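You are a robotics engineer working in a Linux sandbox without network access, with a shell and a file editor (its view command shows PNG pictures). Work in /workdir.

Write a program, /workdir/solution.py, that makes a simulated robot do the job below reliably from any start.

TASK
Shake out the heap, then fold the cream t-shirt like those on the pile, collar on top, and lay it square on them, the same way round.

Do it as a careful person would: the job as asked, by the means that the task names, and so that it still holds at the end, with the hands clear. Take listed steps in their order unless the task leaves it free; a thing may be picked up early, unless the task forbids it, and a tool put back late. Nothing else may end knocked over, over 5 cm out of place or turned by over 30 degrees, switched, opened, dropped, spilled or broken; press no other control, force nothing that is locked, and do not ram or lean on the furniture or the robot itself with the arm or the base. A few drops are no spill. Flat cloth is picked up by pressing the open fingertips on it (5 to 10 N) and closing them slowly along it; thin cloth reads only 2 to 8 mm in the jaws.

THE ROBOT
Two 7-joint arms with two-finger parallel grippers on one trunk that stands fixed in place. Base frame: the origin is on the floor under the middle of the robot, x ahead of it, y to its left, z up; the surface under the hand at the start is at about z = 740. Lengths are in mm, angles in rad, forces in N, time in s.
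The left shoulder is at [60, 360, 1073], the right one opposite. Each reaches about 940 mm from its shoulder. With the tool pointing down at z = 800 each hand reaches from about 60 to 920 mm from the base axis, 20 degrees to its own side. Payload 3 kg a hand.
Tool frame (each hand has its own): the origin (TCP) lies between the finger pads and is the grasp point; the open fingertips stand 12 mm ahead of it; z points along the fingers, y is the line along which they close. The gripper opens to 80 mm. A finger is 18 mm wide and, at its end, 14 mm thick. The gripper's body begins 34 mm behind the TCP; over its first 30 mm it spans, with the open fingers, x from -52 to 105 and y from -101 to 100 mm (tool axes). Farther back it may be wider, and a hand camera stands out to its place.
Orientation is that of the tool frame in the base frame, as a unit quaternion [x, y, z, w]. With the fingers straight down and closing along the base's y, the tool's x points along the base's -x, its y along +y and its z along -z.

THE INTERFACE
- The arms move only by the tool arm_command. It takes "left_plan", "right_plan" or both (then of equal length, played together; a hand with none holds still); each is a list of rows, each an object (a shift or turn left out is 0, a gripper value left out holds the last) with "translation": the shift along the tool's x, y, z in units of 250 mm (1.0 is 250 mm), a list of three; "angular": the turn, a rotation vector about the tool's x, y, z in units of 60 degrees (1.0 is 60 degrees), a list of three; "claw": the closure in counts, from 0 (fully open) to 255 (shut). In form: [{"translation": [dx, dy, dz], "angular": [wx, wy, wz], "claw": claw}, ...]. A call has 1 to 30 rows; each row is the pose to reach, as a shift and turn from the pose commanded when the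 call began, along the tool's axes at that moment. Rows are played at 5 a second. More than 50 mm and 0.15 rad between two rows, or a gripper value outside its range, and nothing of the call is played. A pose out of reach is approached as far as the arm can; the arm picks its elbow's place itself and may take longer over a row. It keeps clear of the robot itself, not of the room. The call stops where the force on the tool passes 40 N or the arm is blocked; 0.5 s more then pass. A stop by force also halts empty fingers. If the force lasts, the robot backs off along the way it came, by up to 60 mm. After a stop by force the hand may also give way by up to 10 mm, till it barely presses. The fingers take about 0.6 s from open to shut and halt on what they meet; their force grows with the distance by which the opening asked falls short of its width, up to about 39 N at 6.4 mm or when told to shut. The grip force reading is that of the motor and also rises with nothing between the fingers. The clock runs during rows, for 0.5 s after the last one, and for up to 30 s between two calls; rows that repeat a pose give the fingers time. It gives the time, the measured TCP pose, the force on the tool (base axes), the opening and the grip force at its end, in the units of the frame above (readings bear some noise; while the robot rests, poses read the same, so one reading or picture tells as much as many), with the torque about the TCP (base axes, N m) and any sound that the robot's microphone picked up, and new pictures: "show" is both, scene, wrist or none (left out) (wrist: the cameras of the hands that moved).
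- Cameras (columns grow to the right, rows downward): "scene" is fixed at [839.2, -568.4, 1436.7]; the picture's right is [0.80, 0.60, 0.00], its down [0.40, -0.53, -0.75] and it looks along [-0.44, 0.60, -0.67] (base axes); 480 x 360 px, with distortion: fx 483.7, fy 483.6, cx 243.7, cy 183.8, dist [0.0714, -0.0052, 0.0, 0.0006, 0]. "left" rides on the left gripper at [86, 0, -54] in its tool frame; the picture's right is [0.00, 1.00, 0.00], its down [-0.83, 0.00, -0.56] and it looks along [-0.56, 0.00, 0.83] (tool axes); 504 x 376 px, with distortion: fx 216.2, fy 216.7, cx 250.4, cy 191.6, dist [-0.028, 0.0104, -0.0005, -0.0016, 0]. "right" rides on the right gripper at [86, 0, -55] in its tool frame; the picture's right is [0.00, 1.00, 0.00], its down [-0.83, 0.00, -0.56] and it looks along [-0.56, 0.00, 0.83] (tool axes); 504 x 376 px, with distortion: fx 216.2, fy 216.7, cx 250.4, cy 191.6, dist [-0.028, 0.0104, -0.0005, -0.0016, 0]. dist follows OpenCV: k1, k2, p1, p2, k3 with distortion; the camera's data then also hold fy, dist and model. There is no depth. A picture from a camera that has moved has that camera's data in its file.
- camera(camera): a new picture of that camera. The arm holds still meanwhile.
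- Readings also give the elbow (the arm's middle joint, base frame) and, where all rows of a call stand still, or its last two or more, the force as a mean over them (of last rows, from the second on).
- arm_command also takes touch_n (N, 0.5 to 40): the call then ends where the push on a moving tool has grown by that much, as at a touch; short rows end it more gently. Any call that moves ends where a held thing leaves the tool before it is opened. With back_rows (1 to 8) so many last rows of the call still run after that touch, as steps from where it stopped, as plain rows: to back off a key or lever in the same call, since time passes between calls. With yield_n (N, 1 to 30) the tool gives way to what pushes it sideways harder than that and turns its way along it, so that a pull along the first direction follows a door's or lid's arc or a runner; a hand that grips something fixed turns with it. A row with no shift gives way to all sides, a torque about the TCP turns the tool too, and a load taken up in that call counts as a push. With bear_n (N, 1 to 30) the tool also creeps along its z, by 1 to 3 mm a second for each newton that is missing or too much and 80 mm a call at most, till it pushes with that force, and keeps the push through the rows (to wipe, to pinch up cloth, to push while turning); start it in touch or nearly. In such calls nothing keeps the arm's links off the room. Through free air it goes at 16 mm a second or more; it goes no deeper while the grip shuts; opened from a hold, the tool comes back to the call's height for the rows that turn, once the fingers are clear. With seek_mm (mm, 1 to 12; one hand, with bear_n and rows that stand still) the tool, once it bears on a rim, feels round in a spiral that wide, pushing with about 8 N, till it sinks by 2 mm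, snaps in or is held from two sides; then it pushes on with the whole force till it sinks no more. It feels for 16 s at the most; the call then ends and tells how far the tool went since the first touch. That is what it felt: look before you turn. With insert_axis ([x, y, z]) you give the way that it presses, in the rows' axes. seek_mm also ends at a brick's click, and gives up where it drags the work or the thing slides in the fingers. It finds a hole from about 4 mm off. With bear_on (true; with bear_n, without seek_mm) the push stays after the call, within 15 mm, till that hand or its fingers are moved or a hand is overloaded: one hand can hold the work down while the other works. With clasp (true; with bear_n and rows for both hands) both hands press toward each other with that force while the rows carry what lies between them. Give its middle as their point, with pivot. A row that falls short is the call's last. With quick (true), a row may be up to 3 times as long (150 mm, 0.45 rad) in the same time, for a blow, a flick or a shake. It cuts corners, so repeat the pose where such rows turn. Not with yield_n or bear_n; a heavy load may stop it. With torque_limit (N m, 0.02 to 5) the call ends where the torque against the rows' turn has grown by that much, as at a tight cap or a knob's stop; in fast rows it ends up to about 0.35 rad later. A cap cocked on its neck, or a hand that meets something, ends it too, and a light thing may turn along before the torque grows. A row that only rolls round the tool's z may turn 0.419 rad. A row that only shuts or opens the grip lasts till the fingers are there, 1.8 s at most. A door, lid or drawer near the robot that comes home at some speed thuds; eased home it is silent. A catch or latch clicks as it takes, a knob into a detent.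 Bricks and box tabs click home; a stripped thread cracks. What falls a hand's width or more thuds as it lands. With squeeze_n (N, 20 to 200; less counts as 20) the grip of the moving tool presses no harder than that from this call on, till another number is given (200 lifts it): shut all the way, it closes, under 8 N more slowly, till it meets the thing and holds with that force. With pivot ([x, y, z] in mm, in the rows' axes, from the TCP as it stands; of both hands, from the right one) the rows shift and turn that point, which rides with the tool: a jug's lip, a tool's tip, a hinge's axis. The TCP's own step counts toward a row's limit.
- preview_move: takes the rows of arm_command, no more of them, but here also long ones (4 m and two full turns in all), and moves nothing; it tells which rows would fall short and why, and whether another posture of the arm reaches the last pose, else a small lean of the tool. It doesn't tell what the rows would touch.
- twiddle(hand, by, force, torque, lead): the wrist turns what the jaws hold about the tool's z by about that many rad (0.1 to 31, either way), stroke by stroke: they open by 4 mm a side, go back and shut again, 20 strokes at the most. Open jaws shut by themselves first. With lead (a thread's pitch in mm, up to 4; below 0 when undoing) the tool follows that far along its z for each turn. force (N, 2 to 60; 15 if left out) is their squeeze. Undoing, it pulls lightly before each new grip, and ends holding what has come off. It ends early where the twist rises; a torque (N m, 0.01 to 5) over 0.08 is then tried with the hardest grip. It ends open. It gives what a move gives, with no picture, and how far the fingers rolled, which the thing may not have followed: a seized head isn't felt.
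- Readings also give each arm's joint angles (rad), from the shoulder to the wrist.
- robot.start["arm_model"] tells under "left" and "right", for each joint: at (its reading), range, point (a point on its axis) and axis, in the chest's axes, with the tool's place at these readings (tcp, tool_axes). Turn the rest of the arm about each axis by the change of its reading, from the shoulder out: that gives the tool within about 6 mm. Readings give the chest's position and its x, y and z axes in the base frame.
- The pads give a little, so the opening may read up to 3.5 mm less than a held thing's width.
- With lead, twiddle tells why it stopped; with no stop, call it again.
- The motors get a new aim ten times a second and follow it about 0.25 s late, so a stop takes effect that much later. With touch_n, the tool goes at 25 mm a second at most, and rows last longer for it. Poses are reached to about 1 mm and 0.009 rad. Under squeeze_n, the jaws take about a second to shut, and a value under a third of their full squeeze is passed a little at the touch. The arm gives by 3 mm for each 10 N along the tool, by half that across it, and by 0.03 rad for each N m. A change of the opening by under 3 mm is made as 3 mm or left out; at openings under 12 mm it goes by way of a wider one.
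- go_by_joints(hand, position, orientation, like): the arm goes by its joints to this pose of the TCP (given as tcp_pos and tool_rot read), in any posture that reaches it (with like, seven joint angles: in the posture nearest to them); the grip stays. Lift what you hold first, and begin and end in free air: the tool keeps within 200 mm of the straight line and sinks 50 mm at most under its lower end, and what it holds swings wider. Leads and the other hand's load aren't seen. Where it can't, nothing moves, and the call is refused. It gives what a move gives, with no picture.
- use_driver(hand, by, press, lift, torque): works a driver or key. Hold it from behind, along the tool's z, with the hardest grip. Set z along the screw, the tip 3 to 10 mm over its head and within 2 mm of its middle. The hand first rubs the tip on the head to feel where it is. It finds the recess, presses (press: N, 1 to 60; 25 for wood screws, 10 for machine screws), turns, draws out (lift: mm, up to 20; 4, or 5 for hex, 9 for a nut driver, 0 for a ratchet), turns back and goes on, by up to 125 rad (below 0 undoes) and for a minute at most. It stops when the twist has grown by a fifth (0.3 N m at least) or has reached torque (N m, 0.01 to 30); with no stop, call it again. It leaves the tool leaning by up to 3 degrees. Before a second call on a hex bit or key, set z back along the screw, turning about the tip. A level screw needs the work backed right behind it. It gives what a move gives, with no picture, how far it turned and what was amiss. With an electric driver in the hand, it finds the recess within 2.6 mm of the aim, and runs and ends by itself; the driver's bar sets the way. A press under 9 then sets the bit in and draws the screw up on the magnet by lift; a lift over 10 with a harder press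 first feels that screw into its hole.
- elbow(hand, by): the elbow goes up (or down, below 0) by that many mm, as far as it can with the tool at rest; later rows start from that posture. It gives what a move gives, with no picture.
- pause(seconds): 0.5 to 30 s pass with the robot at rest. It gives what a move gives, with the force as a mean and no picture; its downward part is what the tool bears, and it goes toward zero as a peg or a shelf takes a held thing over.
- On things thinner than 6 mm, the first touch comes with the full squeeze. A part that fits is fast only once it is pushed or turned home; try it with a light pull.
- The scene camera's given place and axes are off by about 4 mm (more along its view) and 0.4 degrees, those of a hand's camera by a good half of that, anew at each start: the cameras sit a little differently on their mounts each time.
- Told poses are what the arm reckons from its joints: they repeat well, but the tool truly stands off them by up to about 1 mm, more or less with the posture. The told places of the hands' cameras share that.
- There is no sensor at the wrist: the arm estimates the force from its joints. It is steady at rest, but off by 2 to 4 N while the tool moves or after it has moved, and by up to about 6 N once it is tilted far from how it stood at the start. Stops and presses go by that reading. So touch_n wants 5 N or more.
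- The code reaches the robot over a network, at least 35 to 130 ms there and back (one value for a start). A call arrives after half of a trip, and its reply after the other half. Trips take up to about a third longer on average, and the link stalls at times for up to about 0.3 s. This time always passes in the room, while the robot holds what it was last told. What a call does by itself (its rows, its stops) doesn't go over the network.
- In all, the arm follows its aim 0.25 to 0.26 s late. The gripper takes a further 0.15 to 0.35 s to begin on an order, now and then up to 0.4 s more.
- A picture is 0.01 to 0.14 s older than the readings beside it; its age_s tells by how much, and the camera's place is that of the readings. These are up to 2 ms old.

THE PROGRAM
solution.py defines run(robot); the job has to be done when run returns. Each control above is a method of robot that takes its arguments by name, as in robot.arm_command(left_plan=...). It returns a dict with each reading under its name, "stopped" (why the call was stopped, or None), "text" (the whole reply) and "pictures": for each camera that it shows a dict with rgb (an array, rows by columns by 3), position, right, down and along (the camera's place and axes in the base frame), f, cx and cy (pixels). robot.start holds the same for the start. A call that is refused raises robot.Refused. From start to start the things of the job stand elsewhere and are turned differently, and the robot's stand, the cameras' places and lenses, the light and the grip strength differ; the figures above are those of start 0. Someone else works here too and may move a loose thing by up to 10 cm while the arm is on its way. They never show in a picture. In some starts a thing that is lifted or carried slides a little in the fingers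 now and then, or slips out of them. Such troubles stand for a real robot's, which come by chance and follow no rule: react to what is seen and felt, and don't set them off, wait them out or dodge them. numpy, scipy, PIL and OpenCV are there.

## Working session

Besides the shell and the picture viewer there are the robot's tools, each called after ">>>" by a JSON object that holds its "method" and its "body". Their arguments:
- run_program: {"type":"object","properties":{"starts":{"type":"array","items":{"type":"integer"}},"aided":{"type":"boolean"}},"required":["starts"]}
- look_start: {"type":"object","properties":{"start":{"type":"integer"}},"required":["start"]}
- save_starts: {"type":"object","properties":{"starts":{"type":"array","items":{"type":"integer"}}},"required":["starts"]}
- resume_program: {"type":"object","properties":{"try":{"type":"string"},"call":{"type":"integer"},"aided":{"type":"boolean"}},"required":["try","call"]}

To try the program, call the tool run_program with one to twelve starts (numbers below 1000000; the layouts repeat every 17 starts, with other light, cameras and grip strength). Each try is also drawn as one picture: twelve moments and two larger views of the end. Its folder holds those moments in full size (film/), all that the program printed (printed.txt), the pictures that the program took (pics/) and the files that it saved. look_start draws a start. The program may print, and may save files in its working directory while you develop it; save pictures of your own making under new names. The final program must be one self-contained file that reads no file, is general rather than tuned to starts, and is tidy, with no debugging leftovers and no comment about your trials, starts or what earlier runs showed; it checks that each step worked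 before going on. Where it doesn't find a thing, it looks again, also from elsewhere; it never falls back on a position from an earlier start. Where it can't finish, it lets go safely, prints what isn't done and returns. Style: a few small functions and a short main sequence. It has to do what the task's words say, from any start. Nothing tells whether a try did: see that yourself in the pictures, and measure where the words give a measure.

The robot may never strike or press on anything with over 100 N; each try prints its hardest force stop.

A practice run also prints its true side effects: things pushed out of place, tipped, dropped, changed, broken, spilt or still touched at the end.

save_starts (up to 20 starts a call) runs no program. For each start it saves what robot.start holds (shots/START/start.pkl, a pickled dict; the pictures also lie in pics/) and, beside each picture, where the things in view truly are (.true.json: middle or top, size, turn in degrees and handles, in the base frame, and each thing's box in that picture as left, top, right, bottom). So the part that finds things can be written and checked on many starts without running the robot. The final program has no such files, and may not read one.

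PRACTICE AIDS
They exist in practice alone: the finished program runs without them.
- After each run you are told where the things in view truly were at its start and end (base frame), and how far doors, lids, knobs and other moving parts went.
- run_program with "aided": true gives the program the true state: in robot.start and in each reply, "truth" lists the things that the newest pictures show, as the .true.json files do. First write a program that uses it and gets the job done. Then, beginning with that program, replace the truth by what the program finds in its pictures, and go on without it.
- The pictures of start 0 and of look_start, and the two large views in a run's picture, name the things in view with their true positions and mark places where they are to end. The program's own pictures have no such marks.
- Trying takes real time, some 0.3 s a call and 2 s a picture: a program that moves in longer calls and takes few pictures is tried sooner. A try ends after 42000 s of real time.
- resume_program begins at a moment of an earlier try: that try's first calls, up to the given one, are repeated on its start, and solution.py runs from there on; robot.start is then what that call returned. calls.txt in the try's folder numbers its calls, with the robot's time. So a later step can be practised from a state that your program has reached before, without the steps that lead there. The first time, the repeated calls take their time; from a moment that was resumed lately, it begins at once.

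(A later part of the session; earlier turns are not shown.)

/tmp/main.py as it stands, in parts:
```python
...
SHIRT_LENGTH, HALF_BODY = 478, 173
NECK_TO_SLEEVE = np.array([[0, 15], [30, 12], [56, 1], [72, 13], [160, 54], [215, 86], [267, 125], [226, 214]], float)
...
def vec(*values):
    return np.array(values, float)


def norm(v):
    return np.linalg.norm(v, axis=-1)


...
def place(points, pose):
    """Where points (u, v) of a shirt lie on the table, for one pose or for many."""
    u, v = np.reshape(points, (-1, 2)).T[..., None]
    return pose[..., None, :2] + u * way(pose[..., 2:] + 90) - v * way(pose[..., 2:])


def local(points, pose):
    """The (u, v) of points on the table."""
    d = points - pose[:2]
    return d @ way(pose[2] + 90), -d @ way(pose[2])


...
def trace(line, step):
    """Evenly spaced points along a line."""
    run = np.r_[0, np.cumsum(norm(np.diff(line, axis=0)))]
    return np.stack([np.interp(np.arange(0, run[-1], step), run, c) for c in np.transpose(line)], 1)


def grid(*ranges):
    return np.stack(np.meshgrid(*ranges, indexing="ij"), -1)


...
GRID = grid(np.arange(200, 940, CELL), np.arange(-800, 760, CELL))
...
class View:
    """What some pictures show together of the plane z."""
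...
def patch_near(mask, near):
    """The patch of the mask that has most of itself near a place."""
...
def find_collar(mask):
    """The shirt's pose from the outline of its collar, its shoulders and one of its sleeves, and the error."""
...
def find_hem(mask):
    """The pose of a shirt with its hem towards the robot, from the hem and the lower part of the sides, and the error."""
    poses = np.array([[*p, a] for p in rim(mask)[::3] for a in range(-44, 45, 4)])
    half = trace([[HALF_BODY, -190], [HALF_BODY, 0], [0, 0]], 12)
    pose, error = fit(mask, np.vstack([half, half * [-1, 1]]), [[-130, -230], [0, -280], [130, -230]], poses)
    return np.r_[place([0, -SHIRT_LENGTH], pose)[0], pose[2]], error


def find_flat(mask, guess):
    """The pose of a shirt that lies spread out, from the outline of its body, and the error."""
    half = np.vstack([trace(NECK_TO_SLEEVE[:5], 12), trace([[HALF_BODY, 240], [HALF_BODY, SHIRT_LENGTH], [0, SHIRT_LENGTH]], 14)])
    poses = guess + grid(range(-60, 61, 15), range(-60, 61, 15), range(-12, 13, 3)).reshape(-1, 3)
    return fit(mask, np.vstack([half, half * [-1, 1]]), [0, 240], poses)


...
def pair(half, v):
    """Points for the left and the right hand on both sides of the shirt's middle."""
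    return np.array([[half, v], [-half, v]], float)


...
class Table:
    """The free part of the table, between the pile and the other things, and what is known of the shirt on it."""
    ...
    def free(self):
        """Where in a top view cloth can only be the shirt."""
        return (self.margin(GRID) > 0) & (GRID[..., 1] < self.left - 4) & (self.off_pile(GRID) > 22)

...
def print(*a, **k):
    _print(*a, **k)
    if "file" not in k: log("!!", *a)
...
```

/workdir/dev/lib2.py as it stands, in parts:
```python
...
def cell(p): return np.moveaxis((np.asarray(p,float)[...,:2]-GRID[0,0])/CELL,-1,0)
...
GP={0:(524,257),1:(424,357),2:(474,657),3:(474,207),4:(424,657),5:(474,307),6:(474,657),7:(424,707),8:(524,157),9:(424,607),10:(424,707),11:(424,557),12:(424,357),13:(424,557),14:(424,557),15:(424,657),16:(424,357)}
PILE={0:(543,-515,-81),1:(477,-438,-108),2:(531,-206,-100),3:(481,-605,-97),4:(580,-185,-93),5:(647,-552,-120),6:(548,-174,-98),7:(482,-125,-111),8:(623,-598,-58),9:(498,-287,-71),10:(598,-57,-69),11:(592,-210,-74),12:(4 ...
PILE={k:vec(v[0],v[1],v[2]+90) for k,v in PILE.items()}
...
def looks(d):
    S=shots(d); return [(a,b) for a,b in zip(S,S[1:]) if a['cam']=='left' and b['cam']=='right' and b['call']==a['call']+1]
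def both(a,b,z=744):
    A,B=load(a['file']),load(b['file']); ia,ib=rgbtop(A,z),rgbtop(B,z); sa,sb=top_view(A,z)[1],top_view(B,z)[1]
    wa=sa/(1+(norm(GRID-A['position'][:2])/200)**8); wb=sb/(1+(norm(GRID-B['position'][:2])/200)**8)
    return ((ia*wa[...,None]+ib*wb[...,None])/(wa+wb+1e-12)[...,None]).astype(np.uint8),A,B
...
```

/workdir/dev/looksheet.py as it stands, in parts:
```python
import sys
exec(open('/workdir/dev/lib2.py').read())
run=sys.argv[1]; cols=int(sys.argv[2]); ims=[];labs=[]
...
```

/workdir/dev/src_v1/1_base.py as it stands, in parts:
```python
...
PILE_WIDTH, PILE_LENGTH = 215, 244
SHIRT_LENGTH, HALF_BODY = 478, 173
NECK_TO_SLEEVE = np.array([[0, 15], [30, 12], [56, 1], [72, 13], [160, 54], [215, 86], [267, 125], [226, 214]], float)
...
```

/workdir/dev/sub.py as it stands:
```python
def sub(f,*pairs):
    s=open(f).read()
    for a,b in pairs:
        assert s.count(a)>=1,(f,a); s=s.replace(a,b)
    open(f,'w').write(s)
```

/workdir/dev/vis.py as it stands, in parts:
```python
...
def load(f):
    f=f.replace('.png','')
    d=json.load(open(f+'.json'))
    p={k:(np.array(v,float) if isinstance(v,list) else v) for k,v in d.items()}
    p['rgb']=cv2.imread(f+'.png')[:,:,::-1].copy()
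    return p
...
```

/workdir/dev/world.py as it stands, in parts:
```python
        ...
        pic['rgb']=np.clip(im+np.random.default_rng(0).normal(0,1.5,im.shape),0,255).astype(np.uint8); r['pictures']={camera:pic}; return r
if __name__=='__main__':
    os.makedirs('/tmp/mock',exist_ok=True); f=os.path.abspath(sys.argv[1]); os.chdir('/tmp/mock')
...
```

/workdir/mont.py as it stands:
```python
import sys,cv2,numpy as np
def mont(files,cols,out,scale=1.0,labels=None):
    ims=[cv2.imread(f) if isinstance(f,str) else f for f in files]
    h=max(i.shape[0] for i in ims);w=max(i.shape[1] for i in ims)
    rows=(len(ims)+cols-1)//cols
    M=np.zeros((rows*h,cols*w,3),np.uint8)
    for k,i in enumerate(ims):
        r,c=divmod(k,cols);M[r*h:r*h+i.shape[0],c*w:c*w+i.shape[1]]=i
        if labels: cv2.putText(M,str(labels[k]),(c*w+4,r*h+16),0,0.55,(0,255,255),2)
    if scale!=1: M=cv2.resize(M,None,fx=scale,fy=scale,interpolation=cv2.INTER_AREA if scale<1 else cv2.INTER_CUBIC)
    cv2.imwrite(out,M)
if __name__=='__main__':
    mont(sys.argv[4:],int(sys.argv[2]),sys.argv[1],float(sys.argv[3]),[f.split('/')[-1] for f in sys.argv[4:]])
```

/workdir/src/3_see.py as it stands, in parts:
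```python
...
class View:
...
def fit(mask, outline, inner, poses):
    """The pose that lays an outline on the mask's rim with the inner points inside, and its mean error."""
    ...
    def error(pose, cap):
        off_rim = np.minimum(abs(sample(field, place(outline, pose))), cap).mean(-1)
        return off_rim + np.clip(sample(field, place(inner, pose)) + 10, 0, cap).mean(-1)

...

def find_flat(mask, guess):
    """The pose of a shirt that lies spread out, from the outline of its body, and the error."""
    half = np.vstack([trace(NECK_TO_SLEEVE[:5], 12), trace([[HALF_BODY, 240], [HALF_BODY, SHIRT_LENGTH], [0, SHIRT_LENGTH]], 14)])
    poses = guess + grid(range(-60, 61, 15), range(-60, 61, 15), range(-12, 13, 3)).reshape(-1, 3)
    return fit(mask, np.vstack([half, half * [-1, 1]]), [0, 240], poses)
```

View /tmp/a.png

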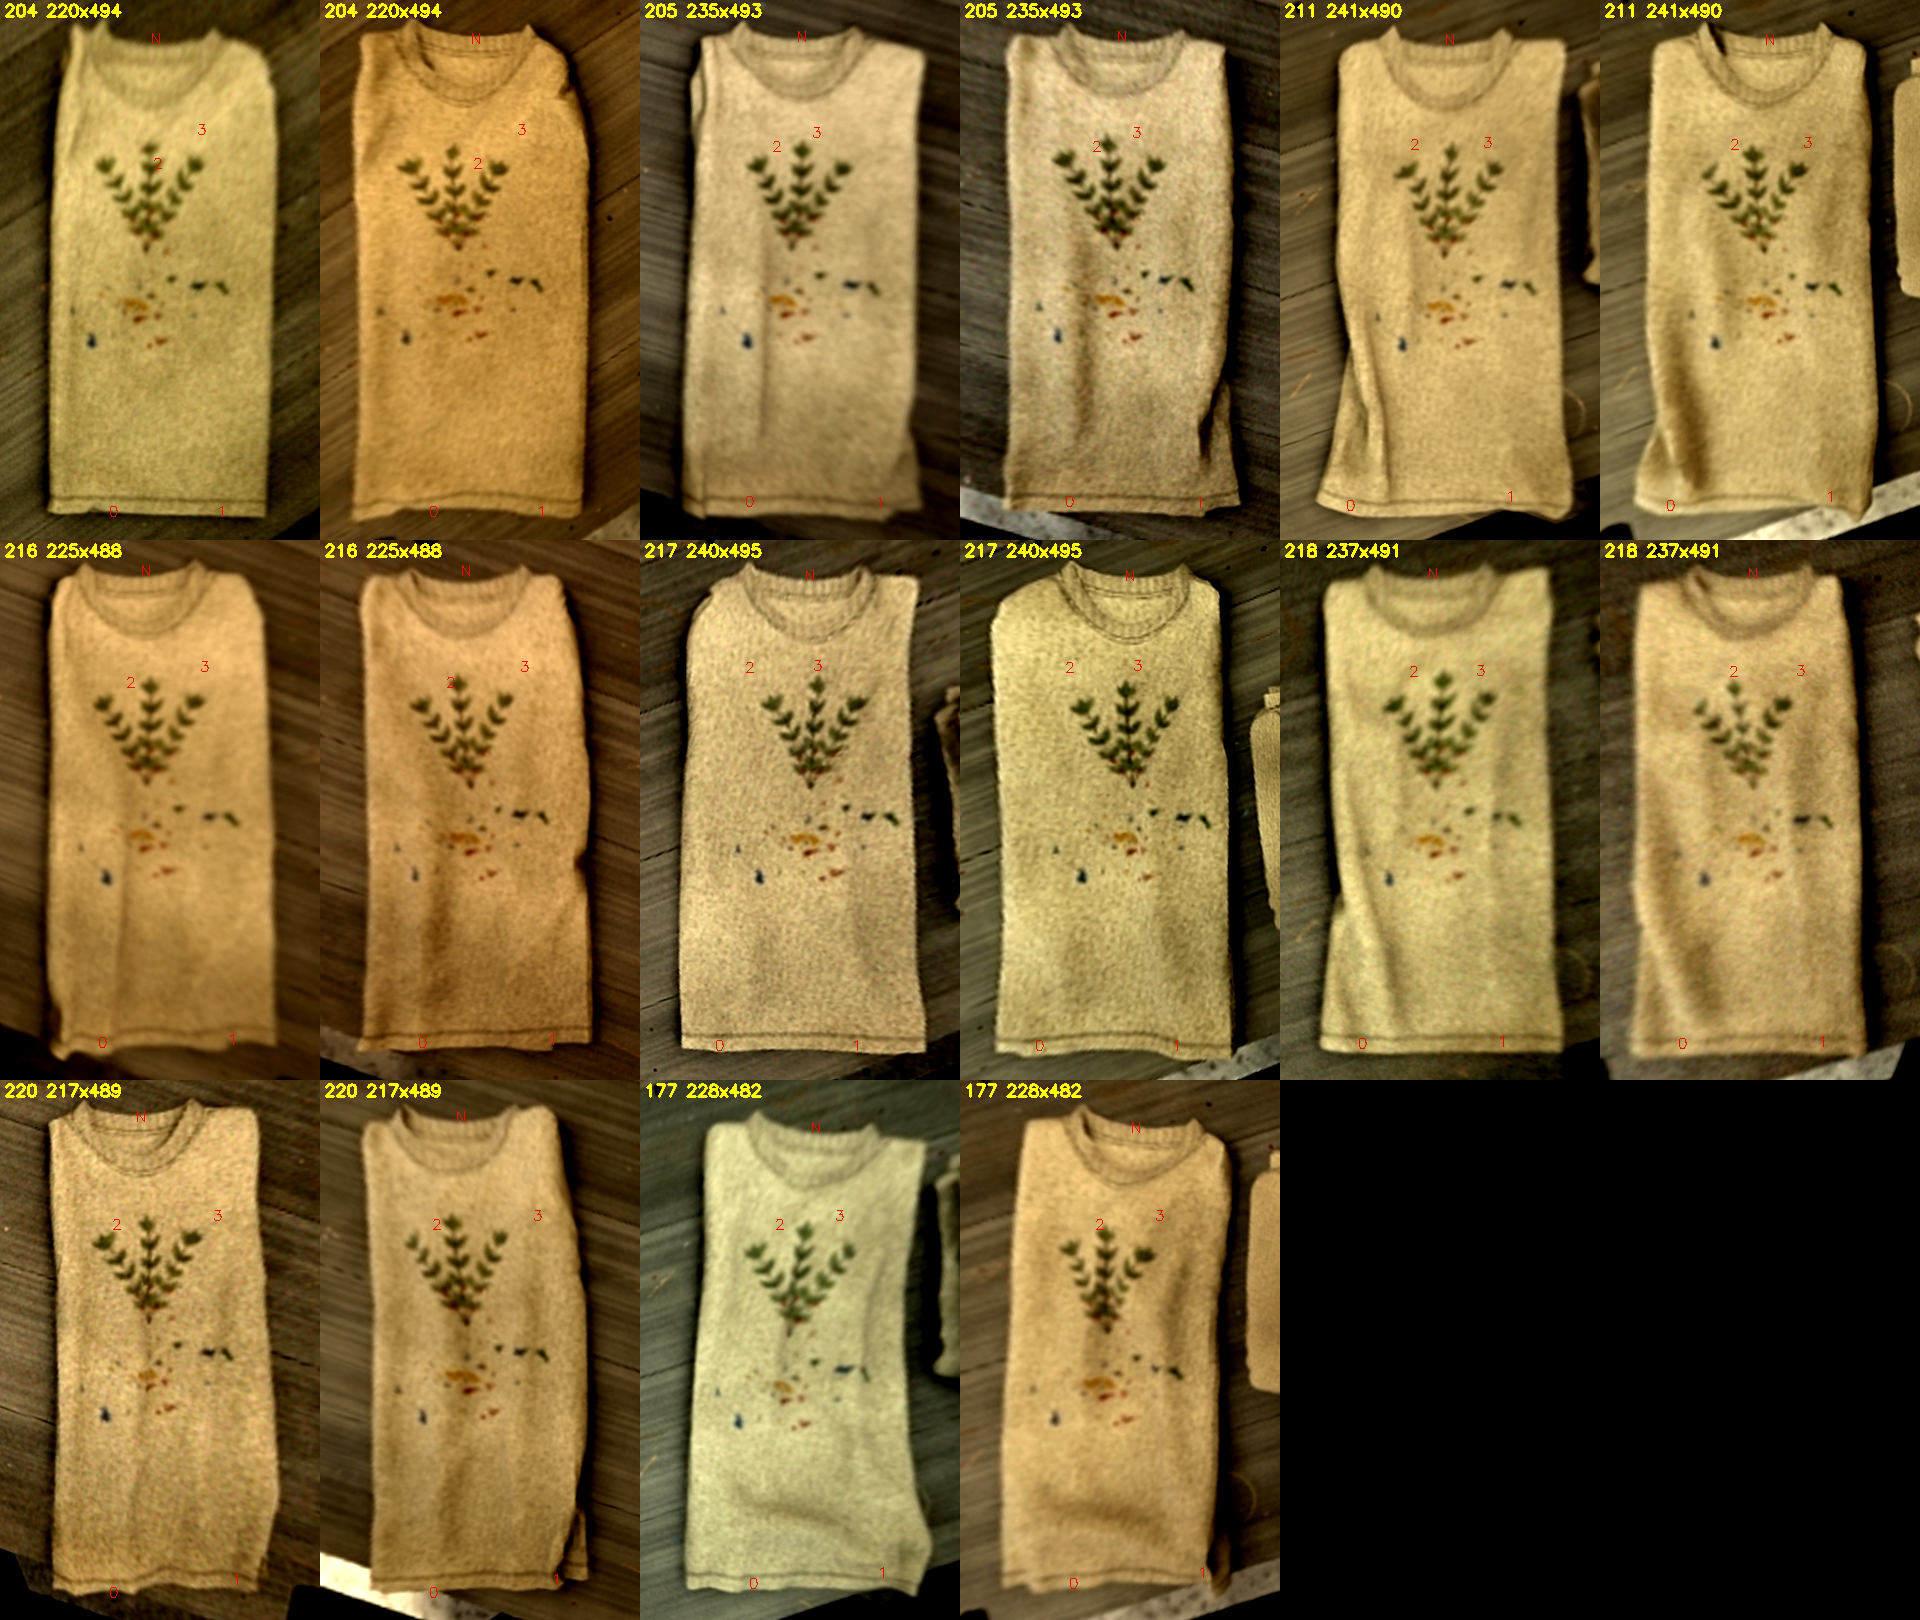

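```bash
cd /workdir; python3 -c "
import json
for t in json.load(open('shots/14/pics/000_right.true.json'))['things']:
    if 'shirt' in t['name']: print(t)
"; ls runs/025_start218 runs/025_start218/film; tail -4 runs/025_start2{11,17,18,20}/log.txt | cut -c1-200
```

```text
{'name': 'cream t-shirt', 'centre': [547.0, 103.0, 773.0], 'corners': [[453.0, 171.0, 749.0], [490.0, 18.0, 776.0], [631.0, 3.0, 752.0], [639.0, 186.0, 742.0]], 'top_z': 832.0, 'own_corners': [[536.0, 53.0, 775.0], [520.0, 71.0, 741.0], [541.0, 143.0, 741.0], [607.0, -1.0, 751.0]], 'lies_open': 0.17, 'neck': [608.0, 117.0, 742.0], 'box': [284, 89, 423, 206]}
{'name': 'folded cream t-shirt', 'centre': [544.0, -327.0, 771.0], 'size': [215.0, 244.0, 21.0], 'yaw': -78.0, 'tilt': 0, 'foot_top_z': [761.0, 781.0], 'box': [-10, 70, 169, 218]}
{'name': 'folded cream t-shirt', 'centre': [555.0, -315.0, 750.0], 'size': [215.0, 244.0, 21.0], 'yaw': -81.0, 'tilt': 0, 'foot_top_z': [738.0, 762.0], 'box': [100, 75, 175, 203]}
runs/025_start218:
calls.txt
film
film.png
log.txt
pics
printed.txt
solution.py

runs/025_start218/film:
00_0s.png
01_15s.png
02_26s.png
03_38s.png
04_46s.png
05_57s.png
06_64s.png
07_72s.png
08_90s.png
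09_106s.png
10_123s.png
11_137s.pngtail: option used in invalid context -- 4
```

View /workdir/runs/025_start220/film.png

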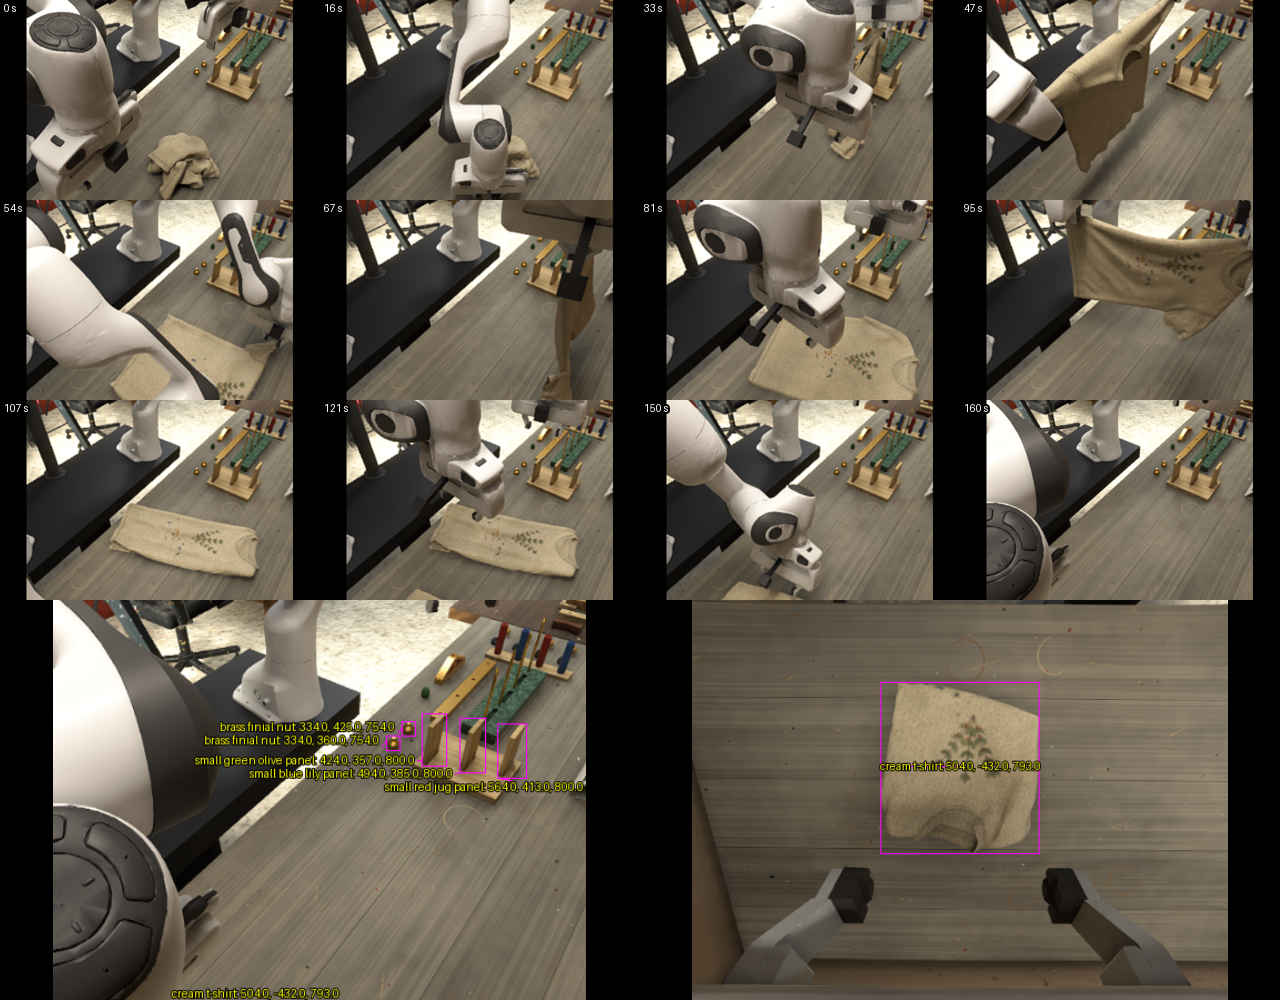

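```bash
cd /workdir; cat > dev/cache.py <<'E'
import sys,pickle
exec(open('/workdir/dev/lib2.py').read())
from multiprocessing import Pool
def one(d):
    out=[]; n=int(d.split('start')[1]); k=n%17
    t=Table(GP[k][0]-189,GP[k][1]-35,PILE[k],vec(0,0))
    for a,b in looks(d)[1:]:
        if b['truth'] is None or any('pile' in h for h in a['hist'][-1:]): continue
        try:
            A,B=load(a['file']),load(b['file']); V=View([A,B]); c=np.r_[560,(A['position'][1]+B['position'][1])/2]
            m=patch_near(V.cloth&t.free(),c)
        except Setback: continue
        out.append(dict(d=d,n=n,call=a['call'],hist=a['hist'],truth=b['truth'],mask=m,leaves=V.leaves&m,foot=V.footprint,im=both(a,b)[0],light=V.light.astype(np.float16),files=(a['file'],b['file'])))
    return out
if __name__=='__main__':
    for run in sys.argv[1:]:
        with Pool(2) as p: R=sum(p.map(one,sorted(glob.glob(f'runs/{run}_start*'))),[])
        pickle.dump(R,open(f'/tmp/looks_{run}.pkl','wb')); print(run,len(R))
E
nproc; time python3 dev/cache.py 023 025
python3 - <<'E'
import pickle
exec(open('dev/lib2.py').read())
R=pickle.load(open('/tmp/looks_025.pkl','rb'))
ims=[];labs=[]
for r in R:
    T=r['truth']; 
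    if norm(T[4,:2]-(T[0,:2]+T[1,:2])/2)<380 or norm(T[0]-T[1])<250 or 'let_go' in r['hist'][-2]: continue
    g=find_hem(r['mask']); pose,e=find_flat(r['mask'],g[0])
    UV=grid(np.arange(-30,510,1.5),np.arange(-270,270,1.5)); P=place(UV[...,::-1].reshape(-1,2)*[-1,1],pose).reshape(360,360,2)
    c=cell(P).astype(np.float32); im=cv2.remap(r['im'],c[1],c[0],cv2.INTER_CUBIC)
    half=np.vstack([trace(NECK_TO_SLEEVE[:5],12),trace([[HALF_BODY,240],[HALF_BODY,SHIRT_LENGTH],[0,SHIRT_LENGTH]],14)])
    for u,v in np.vstack([half,half*[-1,1]]): cv2.circle(im,(int((270-u)/1.5),int((v+30)/1.5)),1,(0,0,255),-1)
    for k,t in enumerate(T):
        u,v=local(t[:2],pose); cv2.putText(im,'0123N'[k],(int((270-u)/1.5)-4,int((v+30)/1.5)+4),0,.5,(255,0,0),1)
    ims.append(im); labs.append(f"{r['n']} c{r['call']} hem {g[1]:.1f} flat {e:.1f}")
mont(ims,5,'/tmp/a.png',1,labs)
E
```

```text
2
023 94
025 66
real	0m25.485s
user	0m43.790s
sys	0m1.872s
```

View /tmp/a.png

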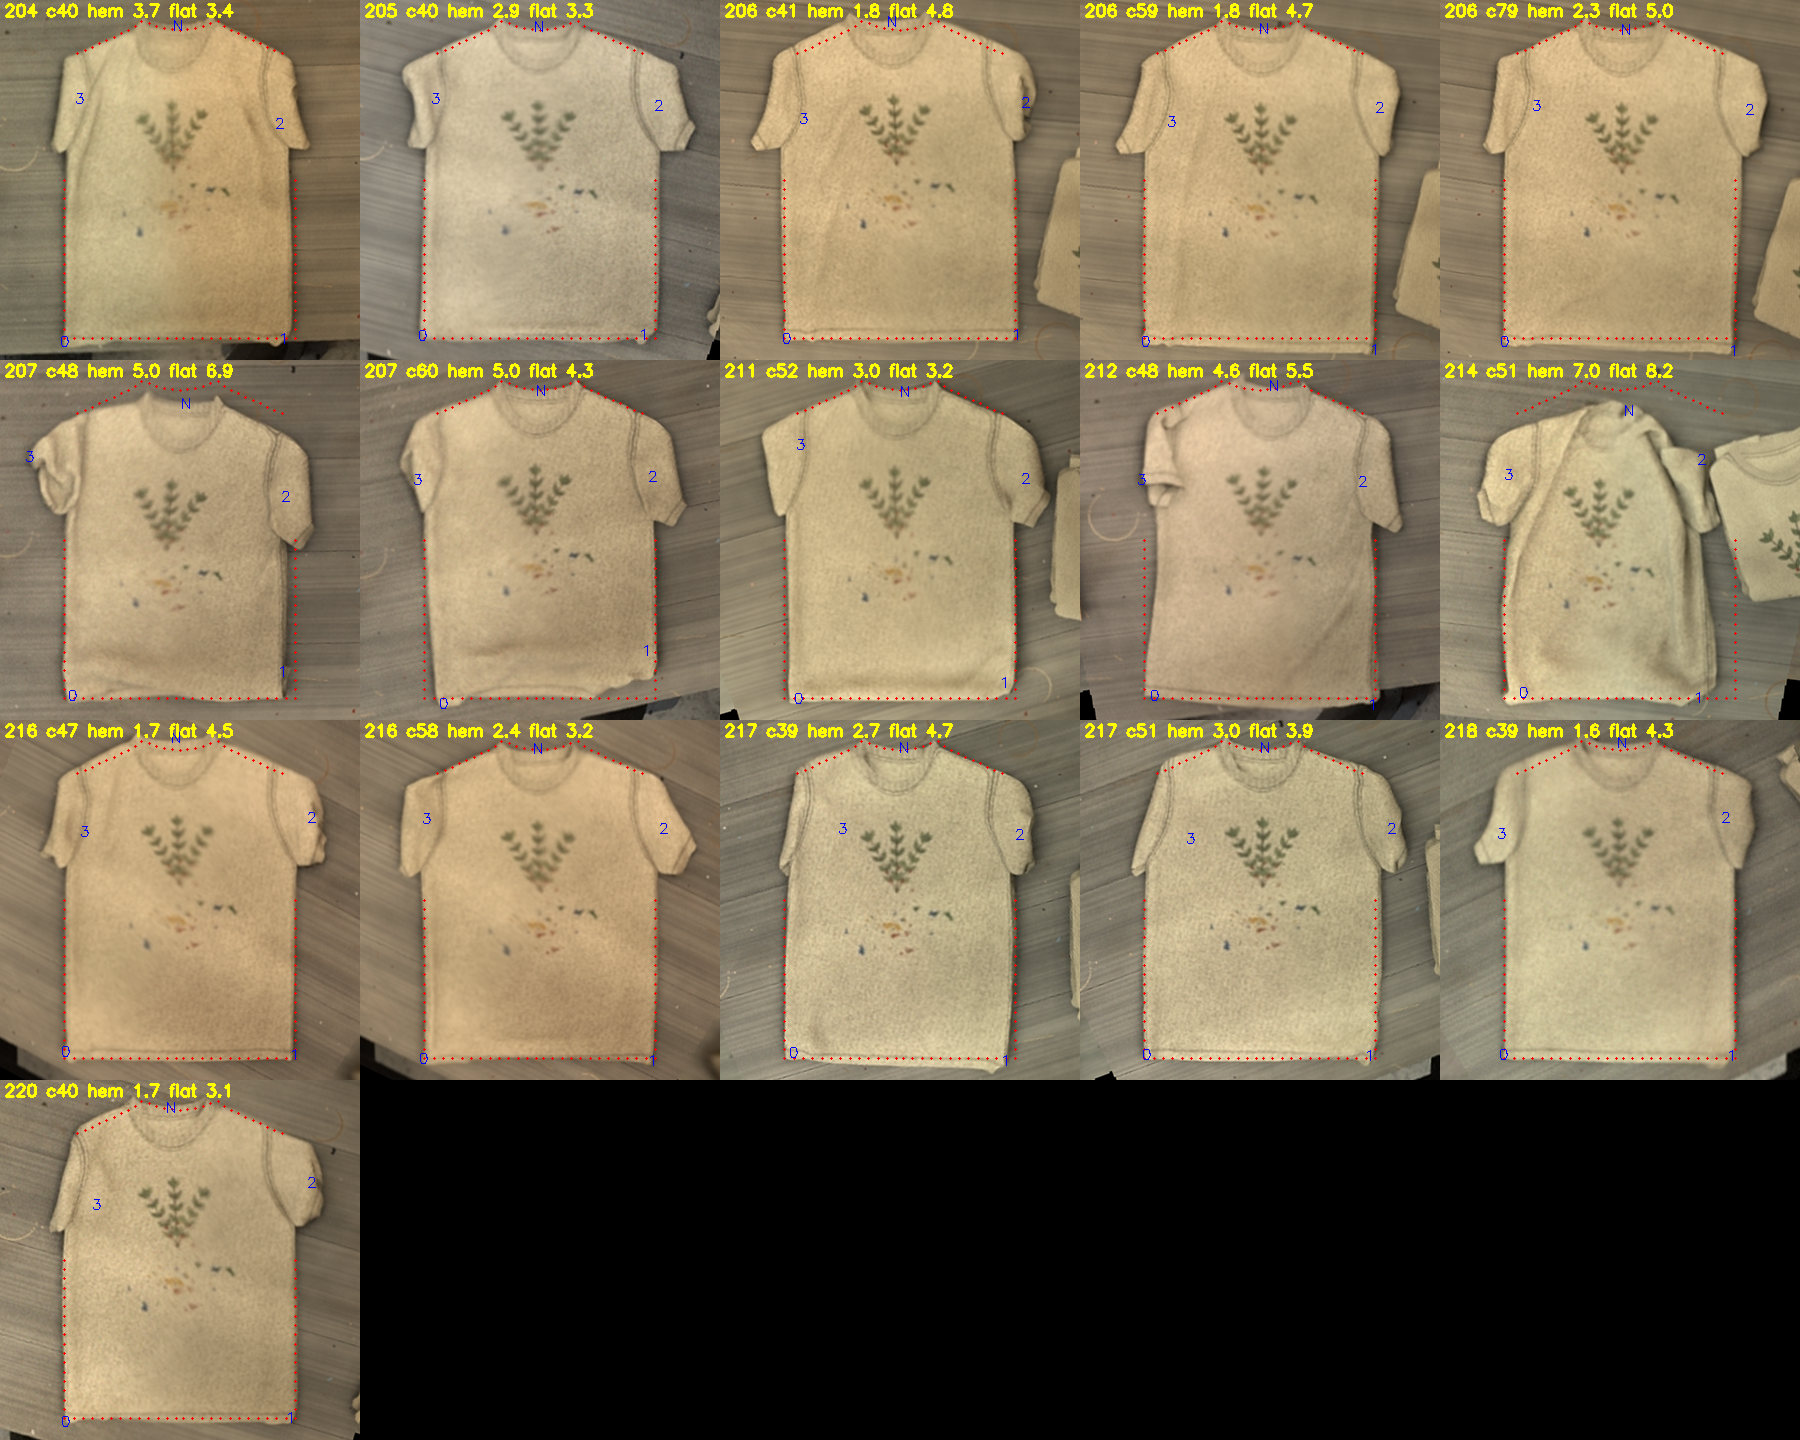

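```bash
cd /workdir; python3 - <<'E'
exec(open('dev/sub.py').read())
sub('src/1_base.py',("SHIRT_LENGTH, HALF_BODY = 478, 173","SHIRT_LENGTH, HALF_BODY = 491, 173"))
E
cat > dev/feat.py <<'E'
import pickle,sys
exec(open('/workdir/dev/lib2.py').read())
from multiprocessing import Pool
R=sum((pickle.load(open(f'/tmp/looks_{r}.pkl','rb')) for r in sys.argv[1:]),[])
def one(i):
    r=R[i]; T=r['truth']; m=r['mask']; hp,he=find_hem(m); fp,fe=find_flat(m,hp); cp,ce=find_collar(m)
    c=place(pair(173,SHIRT_LENGTH),hp); d=min(norm(c-T[:2,:2]).max(),norm(c[::-1]-T[:2,:2]).max())
    L=GRID[r['leaves']]; lu,lv=local(np.median(L,0),hp) if len(L)>12 else (np.nan,np.nan)
    return (he,f"{r['n']} c{r['call']:3d} {(r['hist'][-2] if len(r['hist'])>1 else '')[:14]:14s} area {m.sum()*4//1000:3d} hem {he:4.1f} (off {d:3.0f}) flat {fe:4.1f} collar {ce:4.1f} (off {norm(place([0,15],cp)[0]-T[4,:2]):3.0f}) leaves {len(L):3d} at {lu:4.0f},{lv:4.0f}")
with Pool(2) as p: out=p.map(one,range(len(R)))
for he,s in sorted(out):
    if he<9 or 'collar  ' in s and float(s.split('collar')[1].split()[0])<5.6: print(s)
E
python3 dev/feat.py 023 025
```

```text
218 c 39 spread/release area 167 hem  1.6 (off  12) flat  2.5 collar  5.2 (off  66) leaves 319 at    1, 180
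216 c 47 spread/release area 167 hem  1.7 (off  10) flat  2.0 collar  4.8 (off  27) leaves 143 at   -4, 209
220 c 40 spread/release area 163 hem  1.7 (off   9) flat  3.6 collar  5.3 (off  30) leaves 240 at   -2, 177
206 c 59 spread/release area 168 hem  1.8 (off   5) flat  2.6 collar  5.4 (off  66) leaves 161 at    7, 157
206 c 41 spread/release area 168 hem  1.8 (off   5) flat  2.5 collar  5.5 (off  52) leaves 176 at    7, 186
206 c 66 let_go/release area 166 hem  1.9 (off   5) flat  2.5 collar  5.4 (off  62) leaves 160 at    5, 157
206 c 86 let_go/release area 169 hem  2.0 (off   3) flat  3.1 collar  5.3 (off  57) leaves 152 at    0, 160
206 c 48 let_go/release area 167 hem  2.0 (off   6) flat  2.7 collar  5.3 (off   7) leaves 167 at    2, 178
179 c 29 lay_stretched/ area 135 hem  2.3 (off   4) flat  5.4 collar  4.7 (off 174) leaves 160 at   14, 208
171 c 28 lay_stretched/ area 128 hem  2.3 (off  11) flat  5.5 collar  4.2 (off 236) leaves  41 at   17, 197
206 c 79 spread/release area 169 hem  2.3 (off   7) flat  3.2 collar  4.9 (off  52) leaves 186 at    5, 186
216 c 58 spread/release area 166 hem  2.4 (off   6) flat  5.2 collar  5.4 (off 118) leaves 153 at    0, 216
184 c 28 lay_stretched/ area 134 hem  2.6 (off  31) flat  5.5 collar  5.2 (off 262) leaves 208 at  -11, 200
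172 c 28 lay_stretched/ area 127 hem  2.6 (off  29) flat  6.0 collar  5.4 (off 256) leaves 160 at   15, 202
217 c 39 spread/release area 161 hem  2.7 (off  22) flat  3.2 collar  4.9 (off 130) leaves 424 at    4, 183
218 c 28 lay_stretched/ area 135 hem  2.7 (off  14) flat  5.6 collar  5.9 (off 253) leaves 188 at   -2, 210
179 c 85 lay_stretched/ area 132 hem  2.8 (off   5) flat  5.9 collar  4.5 (off 221) leaves 161 at    4, 254
204 c 28 lay_stretched/ area 134 hem  2.8 (off  20) flat  5.7 collar  4.5 (off 276) leaves 108 at   38, 248
205 c 40 spread/release area 168 hem  2.9 (off  19) flat  4.4 collar  4.9 (off  85) leaves 301 at   -3, 185
217 c 28 lay_stretched/ area 131 hem  2.9 (off  22) flat  5.9 collar  4.1 (off 173) leaves 294 at    5, 193
206 c 28 lay_stretched/ area 133 hem  3.0 (off  12) flat  5.9 collar  5.0 (off 127) leaves  99 at  -22, 213
217 c 51 spread/release area 166 hem  3.0 (off  10) flat  4.4 collar  4.6 (off 451) leaves 443 at  -10, 181
177 c 51 spread_out/rel area 162 hem  3.0 (off  25) flat  5.9 collar  5.1 (off 121) leaves 326 at   -0, 202
211 c 52 spread/release area 162 hem  3.0 (off  33) flat  5.7 collar  5.2 (off  70) leaves 191 at    2, 203
171 c 58 lay_stretched/ area 125 hem  3.1 (off  16) flat  5.9 collar  5.2 (off 220) leaves   0 at  nan, nan
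216 c 28 lay_stretched/ area 132 hem  3.3 (off  17) flat  6.0 collar  5.1 (off 131) leaves  89 at   34, 208
220 c 28 lay_stretched/ area 130 hem  3.5 (off  21) flat  6.3 collar  5.5 (off 251) leaves 146 at   15, 213
186 c 28 lay_stretched/ area 133 hem  3.6 (off  16) flat  6.2 collar  4.3 (off 252) leaves 192 at   12, 211
205 c 28 lay_stretched/ area 134 hem  3.6 (off  35) flat  6.5 collar  4.5 (off 268) leaves 210 at    1, 215
204 c 40 spread/release area 157 hem  3.7 (off  13) flat  4.8 collar  5.7 (off 110) leaves 188 at    9, 198
177 c 40 spread_out/rel area 160 hem  3.9 (off  41) flat  6.2 collar  4.3 (off  30) leaves 349 at   -2, 207
216 c 35 let_go/release area 130 hem  4.0 (off  19) flat  6.4 collar  4.1 (off 251) leaves  98 at   36, 215
207 c 89 lay_stretched/ area 102 hem  4.4 (off  17) flat  6.7 collar  5.6 (off 251) leaves  48 at   46, 315
212 c 48 spread/release area 159 hem  4.6 (off  15) flat  4.5 collar  5.3 (off 107) leaves 152 at   17, 165
212 c 55 let_go/release area 158 hem  4.7 (off  18) flat  5.4 collar  5.4 (off 105) leaves 199 at   14, 200
207 c 67 let_go/release area 160 hem  4.9 (off  56) flat  5.9 collar  5.8 (off 112) leaves 222 at   -9, 207
207 c 60 spread/release area 160 hem  5.0 (off  55) flat  5.8 collar  5.4 (off 110) leaves 239 at  -10, 210
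207 c 48 spread/release area 153 hem  5.0 (off  44) flat  7.3 collar  5.2 (off  57) leaves 222 at    9, 223
212 c 62 let_go/release area 157 hem  5.0 (off  25) flat  5.6 collar  5.4 (off 103) leaves 203 at    8, 198
209 c 28 lay_stretched/ area 129 hem  5.2 (off  38) flat  7.5 collar  5.1 (off 254) leaves 168 at   -8, 225
211 c 40 spread/release area 151 hem  5.6 (off  48) flat  7.8 collar  6.8 (off 388) leaves 178 at   17, 197
186 c 73 let_go/release area 144 hem  5.6 (off  42) flat  7.9 collar  4.9 (off 347) leaves   0 at  nan, nan
172 c 67 let_go/release area 153 hem  5.7 (off  56) flat  7.9 collar  5.3 (off  65) leaves   0 at  nan, nan
172 c 62 spread_out/rel area 153 hem  5.7 (off  58) flat  7.8 collar  5.3 (off  66) leaves   0 at  nan, nan
170 c 99 spread_out/rel area 148 hem  5.7 (off 100) flat  7.9 collar  5.7 (off 130) leaves 192 at   17, 253
186 c 68 spread_out/rel area 144 hem  5.8 (off  44) flat  7.9 collar  5.2 (off 348) leaves   0 at  nan, nan
170 c110 spread_out/rel area 148 hem  6.1 (off 108) flat  7.8 collar  4.5 (off  84) leaves 272 at  -12, 235
214 c 40 spread/release area 139 hem  6.3 (off  36) flat  8.5 collar  5.5 (off 161) leaves 302 at   -9, 234
170 c 48 lay_stretched/ area 117 hem  6.6 (off 362) flat  8.5 collar  3.2 (off   2) leaves 281 at  -21, 298
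173 c111 let_go/release area 116 hem  6.9 (off 363) flat  8.7 collar  3.6 (off   2) leaves   0 at  nan, nan
171 c114 let_go/release area 148 hem  6.9 (off 100) flat  8.5 collar  5.2 (off  72) leaves   0 at  nan, nan
214 c 56 let_go/release area 129 hem  6.9 (off  58) flat  8.2 collar  6.6 (off  66) leaves 306 at    7, 220
214 c 51 spread/release area 129 hem  7.0 (off  58) flat  8.2 collar  6.5 (off  66) leaves 326 at   10, 212
171 c109 spread_out/rel area 148 hem  7.0 (off 100) flat  8.6 collar  5.1 (off  75) leaves   0 at  nan, nan
207 c 37 lay_stretched/ area 114 hem  7.0 (off 379) flat  8.8 collar  2.6 (off   3) leaves   0 at  nan, nan
177 c 29 lay_stretched/ area 121 hem  7.0 (off 370) flat  8.9 collar  1.8 (off   3) leaves   0 at  nan, nan
170 c 60 spread_out/rel area 150 hem  7.0 (off  49) flat  8.3 collar  5.8 (off 392) leaves   0 at  nan, nan
170 c 65 let_go/release area 150 hem  7.1 (off  49) flat  8.3 collar  5.8 (off 392) leaves   0 at  nan, nan
172 c 51 lay_stretched/ area 105 hem  7.1 (off 281) flat  8.9 collar  2.5 (off  15) leaves  46 at   38, 310
214 c 29 lay_stretched/ area 109 hem  7.3 (off 264) flat  9.0 collar  2.1 (off   6) leaves   0 at  nan, nan
170 c 88 lay_stretched/ area 102 hem  7.3 (off 343) flat  8.9 collar  3.4 (off   4) leaves   0 at  nan, nan
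212 c 37 lay_stretched/ area 116 hem  7.4 (off 369) flat  9.0 collar  2.5 (off   4) leaves   0 at  nan, nan
186 c 57 lay_stretched/ area  99 hem  8.8 (off 299) flat  9.3 collar  4.2 (off   1) leaves   0 at  nan, nan
204 c 49 fold_sides/rel area 101 hem  9.7 (off 194) flat  6.9 collar  4.9 (off 288) leaves 108 at  -52, 202
212 c 84 lay_stretched/ area  98 hem  9.9 (off 298) flat  9.9 collar  2.9 (off   8) leaves  23 at  -41, 242
216 c 80 let_go/release area 102 hem  9.9 (off 174) flat  7.4 collar  4.5 (off 305) leaves 133 at  -63, 194
217 c 62 look_at_pile   area 107 hem  9.9 (off 169) flat  7.2 collar  4.9 (off 207) leaves 349 at   45, 182
216 c 75 let_go/release area 101 hem 10.0 (off 174) flat  7.4 collar  4.5 (off 303) leaves 127 at  -65, 189
216 c 67 fold_sides/rel area 102 hem 10.0 (off 173) flat  7.4 collar  4.6 (off 304) leaves 121 at  -65, 197
205 c 49 fold_sides/rel area 105 hem 10.0 (off 151) flat  7.1 collar  5.3 (off 300) leaves 168 at   58, 171
177 c 64 look_at_pile   area  97 hem 10.0 (off 153) flat  7.9 collar  4.9 (off 190) leaves 208 at   69, 194
211 c 63 look_at_pile   area 102 hem 10.2 (off 133) flat  7.2 collar  5.1 (off 293) leaves 119 at  -75, 207
186 c 96 lay_stretched/ area  94 hem 10.3 (off 198) flat 10.5 collar  4.2 (off  18) leaves   0 at  nan, nan
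211 c 29 lay_stretched/ area  99 hem 10.3 (off 172) flat 10.3 collar  2.2 (off   7) leaves   0 at  nan, nan
214 c 78 lay_stretched/ area  82 hem 10.4 (off 210) flat  9.5 collar  5.4 (off  87) leaves  24 at  -13, 289
220 c 55 look_at_pile   area  97 hem 10.6 (off 191) flat  7.5 collar  4.8 (off 297) leaves 178 at  -65, 177
180 c 92 lay_stretched/ area  70 hem 10.6 (off 225) flat 10.4 collar  4.8 (off  12) leaves 112 at   36, 260
172 c 90 lay_stretched/ area  87 hem 11.1 (off 196) flat 10.6 collar  3.6 (off   6) leaves   0 at  nan, nan
171 c 98 lay_stretched/ area  93 hem 11.7 (off 162) flat 10.0 collar  3.7 (off  13) leaves  92 at   29, 354
178 c 48 lay_stretched/ area  63 hem 14.1 (off 343) flat 11.4 collar  5.2 (off   6) leaves   9 at  nan, nan
178 c 51 shake_out/look area  63 hem 14.4 (off 342) flat 11.3 collar  5.3 (off   5) leaves  16 at  -58, 350
178 c 27 bring_over/rel area  50 hem 17.1 (off 173) flat 10.3 collar  5.0 (off 180) leaves   5 at  nan, nan
179 c 93 let_go/release area  55 hem 17.4 (off 278) flat 11.0 collar  5.3 (off  99) leaves  36 at   42, 326
```

```bash
cd /workdir; python3 - <<'E'
exec(open('dev/sub.py').read())
s=open('src/3_see.py').read() if 'def find_flat' in open('src/3_see.py').read() else None
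i=s.index('def find_flat'); j=s.index('\n\n\n',i) if '\n\n\n' in s[i:] else len(s)
new='''def find_neck(mask, guess):
    """The shirt's pose from the outline of its collar and shoulders near a guess, and the error."""
    half = trace(NECK_TO_SLEEVE[:5], 7)[:-3]
    poses = guess + grid(range(-40, 41, 8), range(-40, 41, 8), range(-9, 10, 3)).reshape(-1, 3)
    return fit(mask, np.vstack([half, half * [-1, 1]]), [0, 100], poses)'''
open('src/3_see.py','w').write(s[:i]+new+s[j:])
E
tail -12 src/3_see.py; python3 - <<'E'
import pickle
exec(open('dev/lib2.py').read())
R=sum((pickle.load(open(f'/tmp/looks_{r}.pkl','rb')) for r in ('023','025')),[])
for r in R:
    m=r['mask']; T=r['truth']
    if m.sum()*4<140000: continue
    hp,he=find_hem(m); p,e=find_neck(m,hp); u,v=local(p[:2],hp); tu,tv=local(T[4,:2],p)
    print(r['n'],r['call'],'area',m.sum()*4//1000,f'hem {he:.1f} neck {e:.1f} at {u:.0f},{v:.0f} turn {p[2]-hp[2]:.1f}  true neck at {tu:.0f},{tv:.0f}', r['leaves'].sum())
E
```

```text
    half = trace([[HALF_BODY, -190], [HALF_BODY, 0], [0, 0]], 12)
    pose, error = fit(mask, np.vstack([half, half * [-1, 1]]), [[-130, -230], [0, -280], [130, -230]], poses)
    return np.r_[place([0, -SHIRT_LENGTH], pose)[0], pose[2]], error


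def find_neck(mask, guess):
    """The shirt's pose from the outline of its collar and shoulders near a guess, and the error."""
    half = trace(NECK_TO_SLEEVE[:5], 7)[:-3]
    poses = guess + grid(range(-40, 41, 8), range(-40, 41, 8), range(-9, 10, 3)).reshape(-1, 3)
    return fit(mask, np.vstack([half, half * [-1, 1]]), [0, 100], poses)


170 60 area 150 hem 7.0 neck 5.6 at -6,45 turn -15.4  true neck at -27,36 0
170 65 area 150 hem 7.1 neck 5.6 at -8,44 turn -15.3  true neck at -24,38 0
170 99 area 148 hem 5.7 neck 5.7 at 17,57 turn 5.8  true neck at 8,49 192
170 110 area 148 hem 6.1 neck 4.7 at 25,40 turn 0.2  true neck at -44,51 272
171 109 area 148 hem 7.0 neck 5.1 at 27,53 turn 15.5  true neck at 11,17 0
171 114 area 148 hem 6.9 neck 5.8 at -5,33 turn 1.0  true neck at 38,39 0
172 62 area 153 hem 5.7 neck 4.7 at 5,36 turn 5.1  true neck at 12,12 0
172 67 area 153 hem 5.7 neck 4.7 at 2,38 turn 4.6  true neck at 12,12 0
177 40 area 160 hem 3.9 neck 1.9 at -14,30 turn -3.9  true neck at 1,14 349
177 51 area 162 hem 3.0 neck 2.1 at -9,24 turn -3.0  true neck at -0,15 326
186 68 area 144 hem 5.8 neck 6.9 at 33,83 turn -1.7  true neck at -21,53 0
186 73 area 144 hem 5.6 neck 6.6 at 51,81 turn -10.1  true neck at -48,48 0
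204 40 area 157 hem 3.7 neck 1.3 at 2,11 turn 1.6  true neck at 0,12 188
205 40 area 168 hem 2.9 neck 2.8 at 9,11 turn -0.4  true neck at -2,12 301
206 41 area 168 hem 1.8 neck 2.3 at 23,2 turn 2.4  true neck at -7,14 176
206 48 area 167 hem 2.0 neck 2.2 at 20,4 turn 3.9  true neck at -5,15 167
206 59 area 168 hem 1.8 neck 2.4 at 17,-0 turn 1.9  true neck at -5,15 161
206 66 area 166 hem 1.9 neck 2.2 at 15,2 turn 2.5  true neck at -2,15 160
206 79 area 169 hem 2.3 neck 2.9 at 23,3 turn 4.1  true neck at -6,16 186
206 86 area 169 hem 2.0 neck 2.7 at 17,4 turn 4.7  true neck at -5,15 152
207 48 area 153 hem 5.0 neck 2.6 at -8,35 turn -5.2  true neck at -3,15 222
207 60 area 160 hem 5.0 neck 1.9 at -25,24 turn -4.8  true neck at -1,16 239
207 67 area 160 hem 4.9 neck 2.2 at -25,21 turn -4.7  true neck at 1,15 222
211 40 area 151 hem 5.6 neck 5.2 at 7,49 turn 12.6  true neck at 12,42 178
211 52 area 162 hem 3.0 neck 1.5 at 4,15 turn -1.7  true neck at -5,16 191
212 48 area 159 hem 4.6 neck 1.9 at 19,1 turn 0.8  true neck at 0,11 152
212 55 area 158 hem 4.7 neck 2.0 at 20,7 turn 0.8  true neck at -0,10 199
212 62 area 157 hem 5.0 neck 2.0 at -1,9 turn -2.2  true neck at -1,10 203
216 47 area 167 hem 1.7 neck 2.0 at 7,2 turn 0.7  true neck at 0,8 143
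216 58 area 166 hem 2.4 neck 2.9 at 14,19 turn 0.8  true neck at -5,10 153
217 39 area 161 hem 2.7 neck 2.5 at 17,2 turn 0.6  true neck at -7,14 424
217 51 area 166 hem 3.0 neck 3.9 at -5,10 turn -2.9  true neck at -4,14 443
218 39 area 167 hem 1.6 neck 2.3 at 13,2 turn -0.8  true neck at -6,13 319
220 40 area 163 hem 1.7 neck 2.9 at 21,9 turn 0.7  true neck at 1,15 240
```

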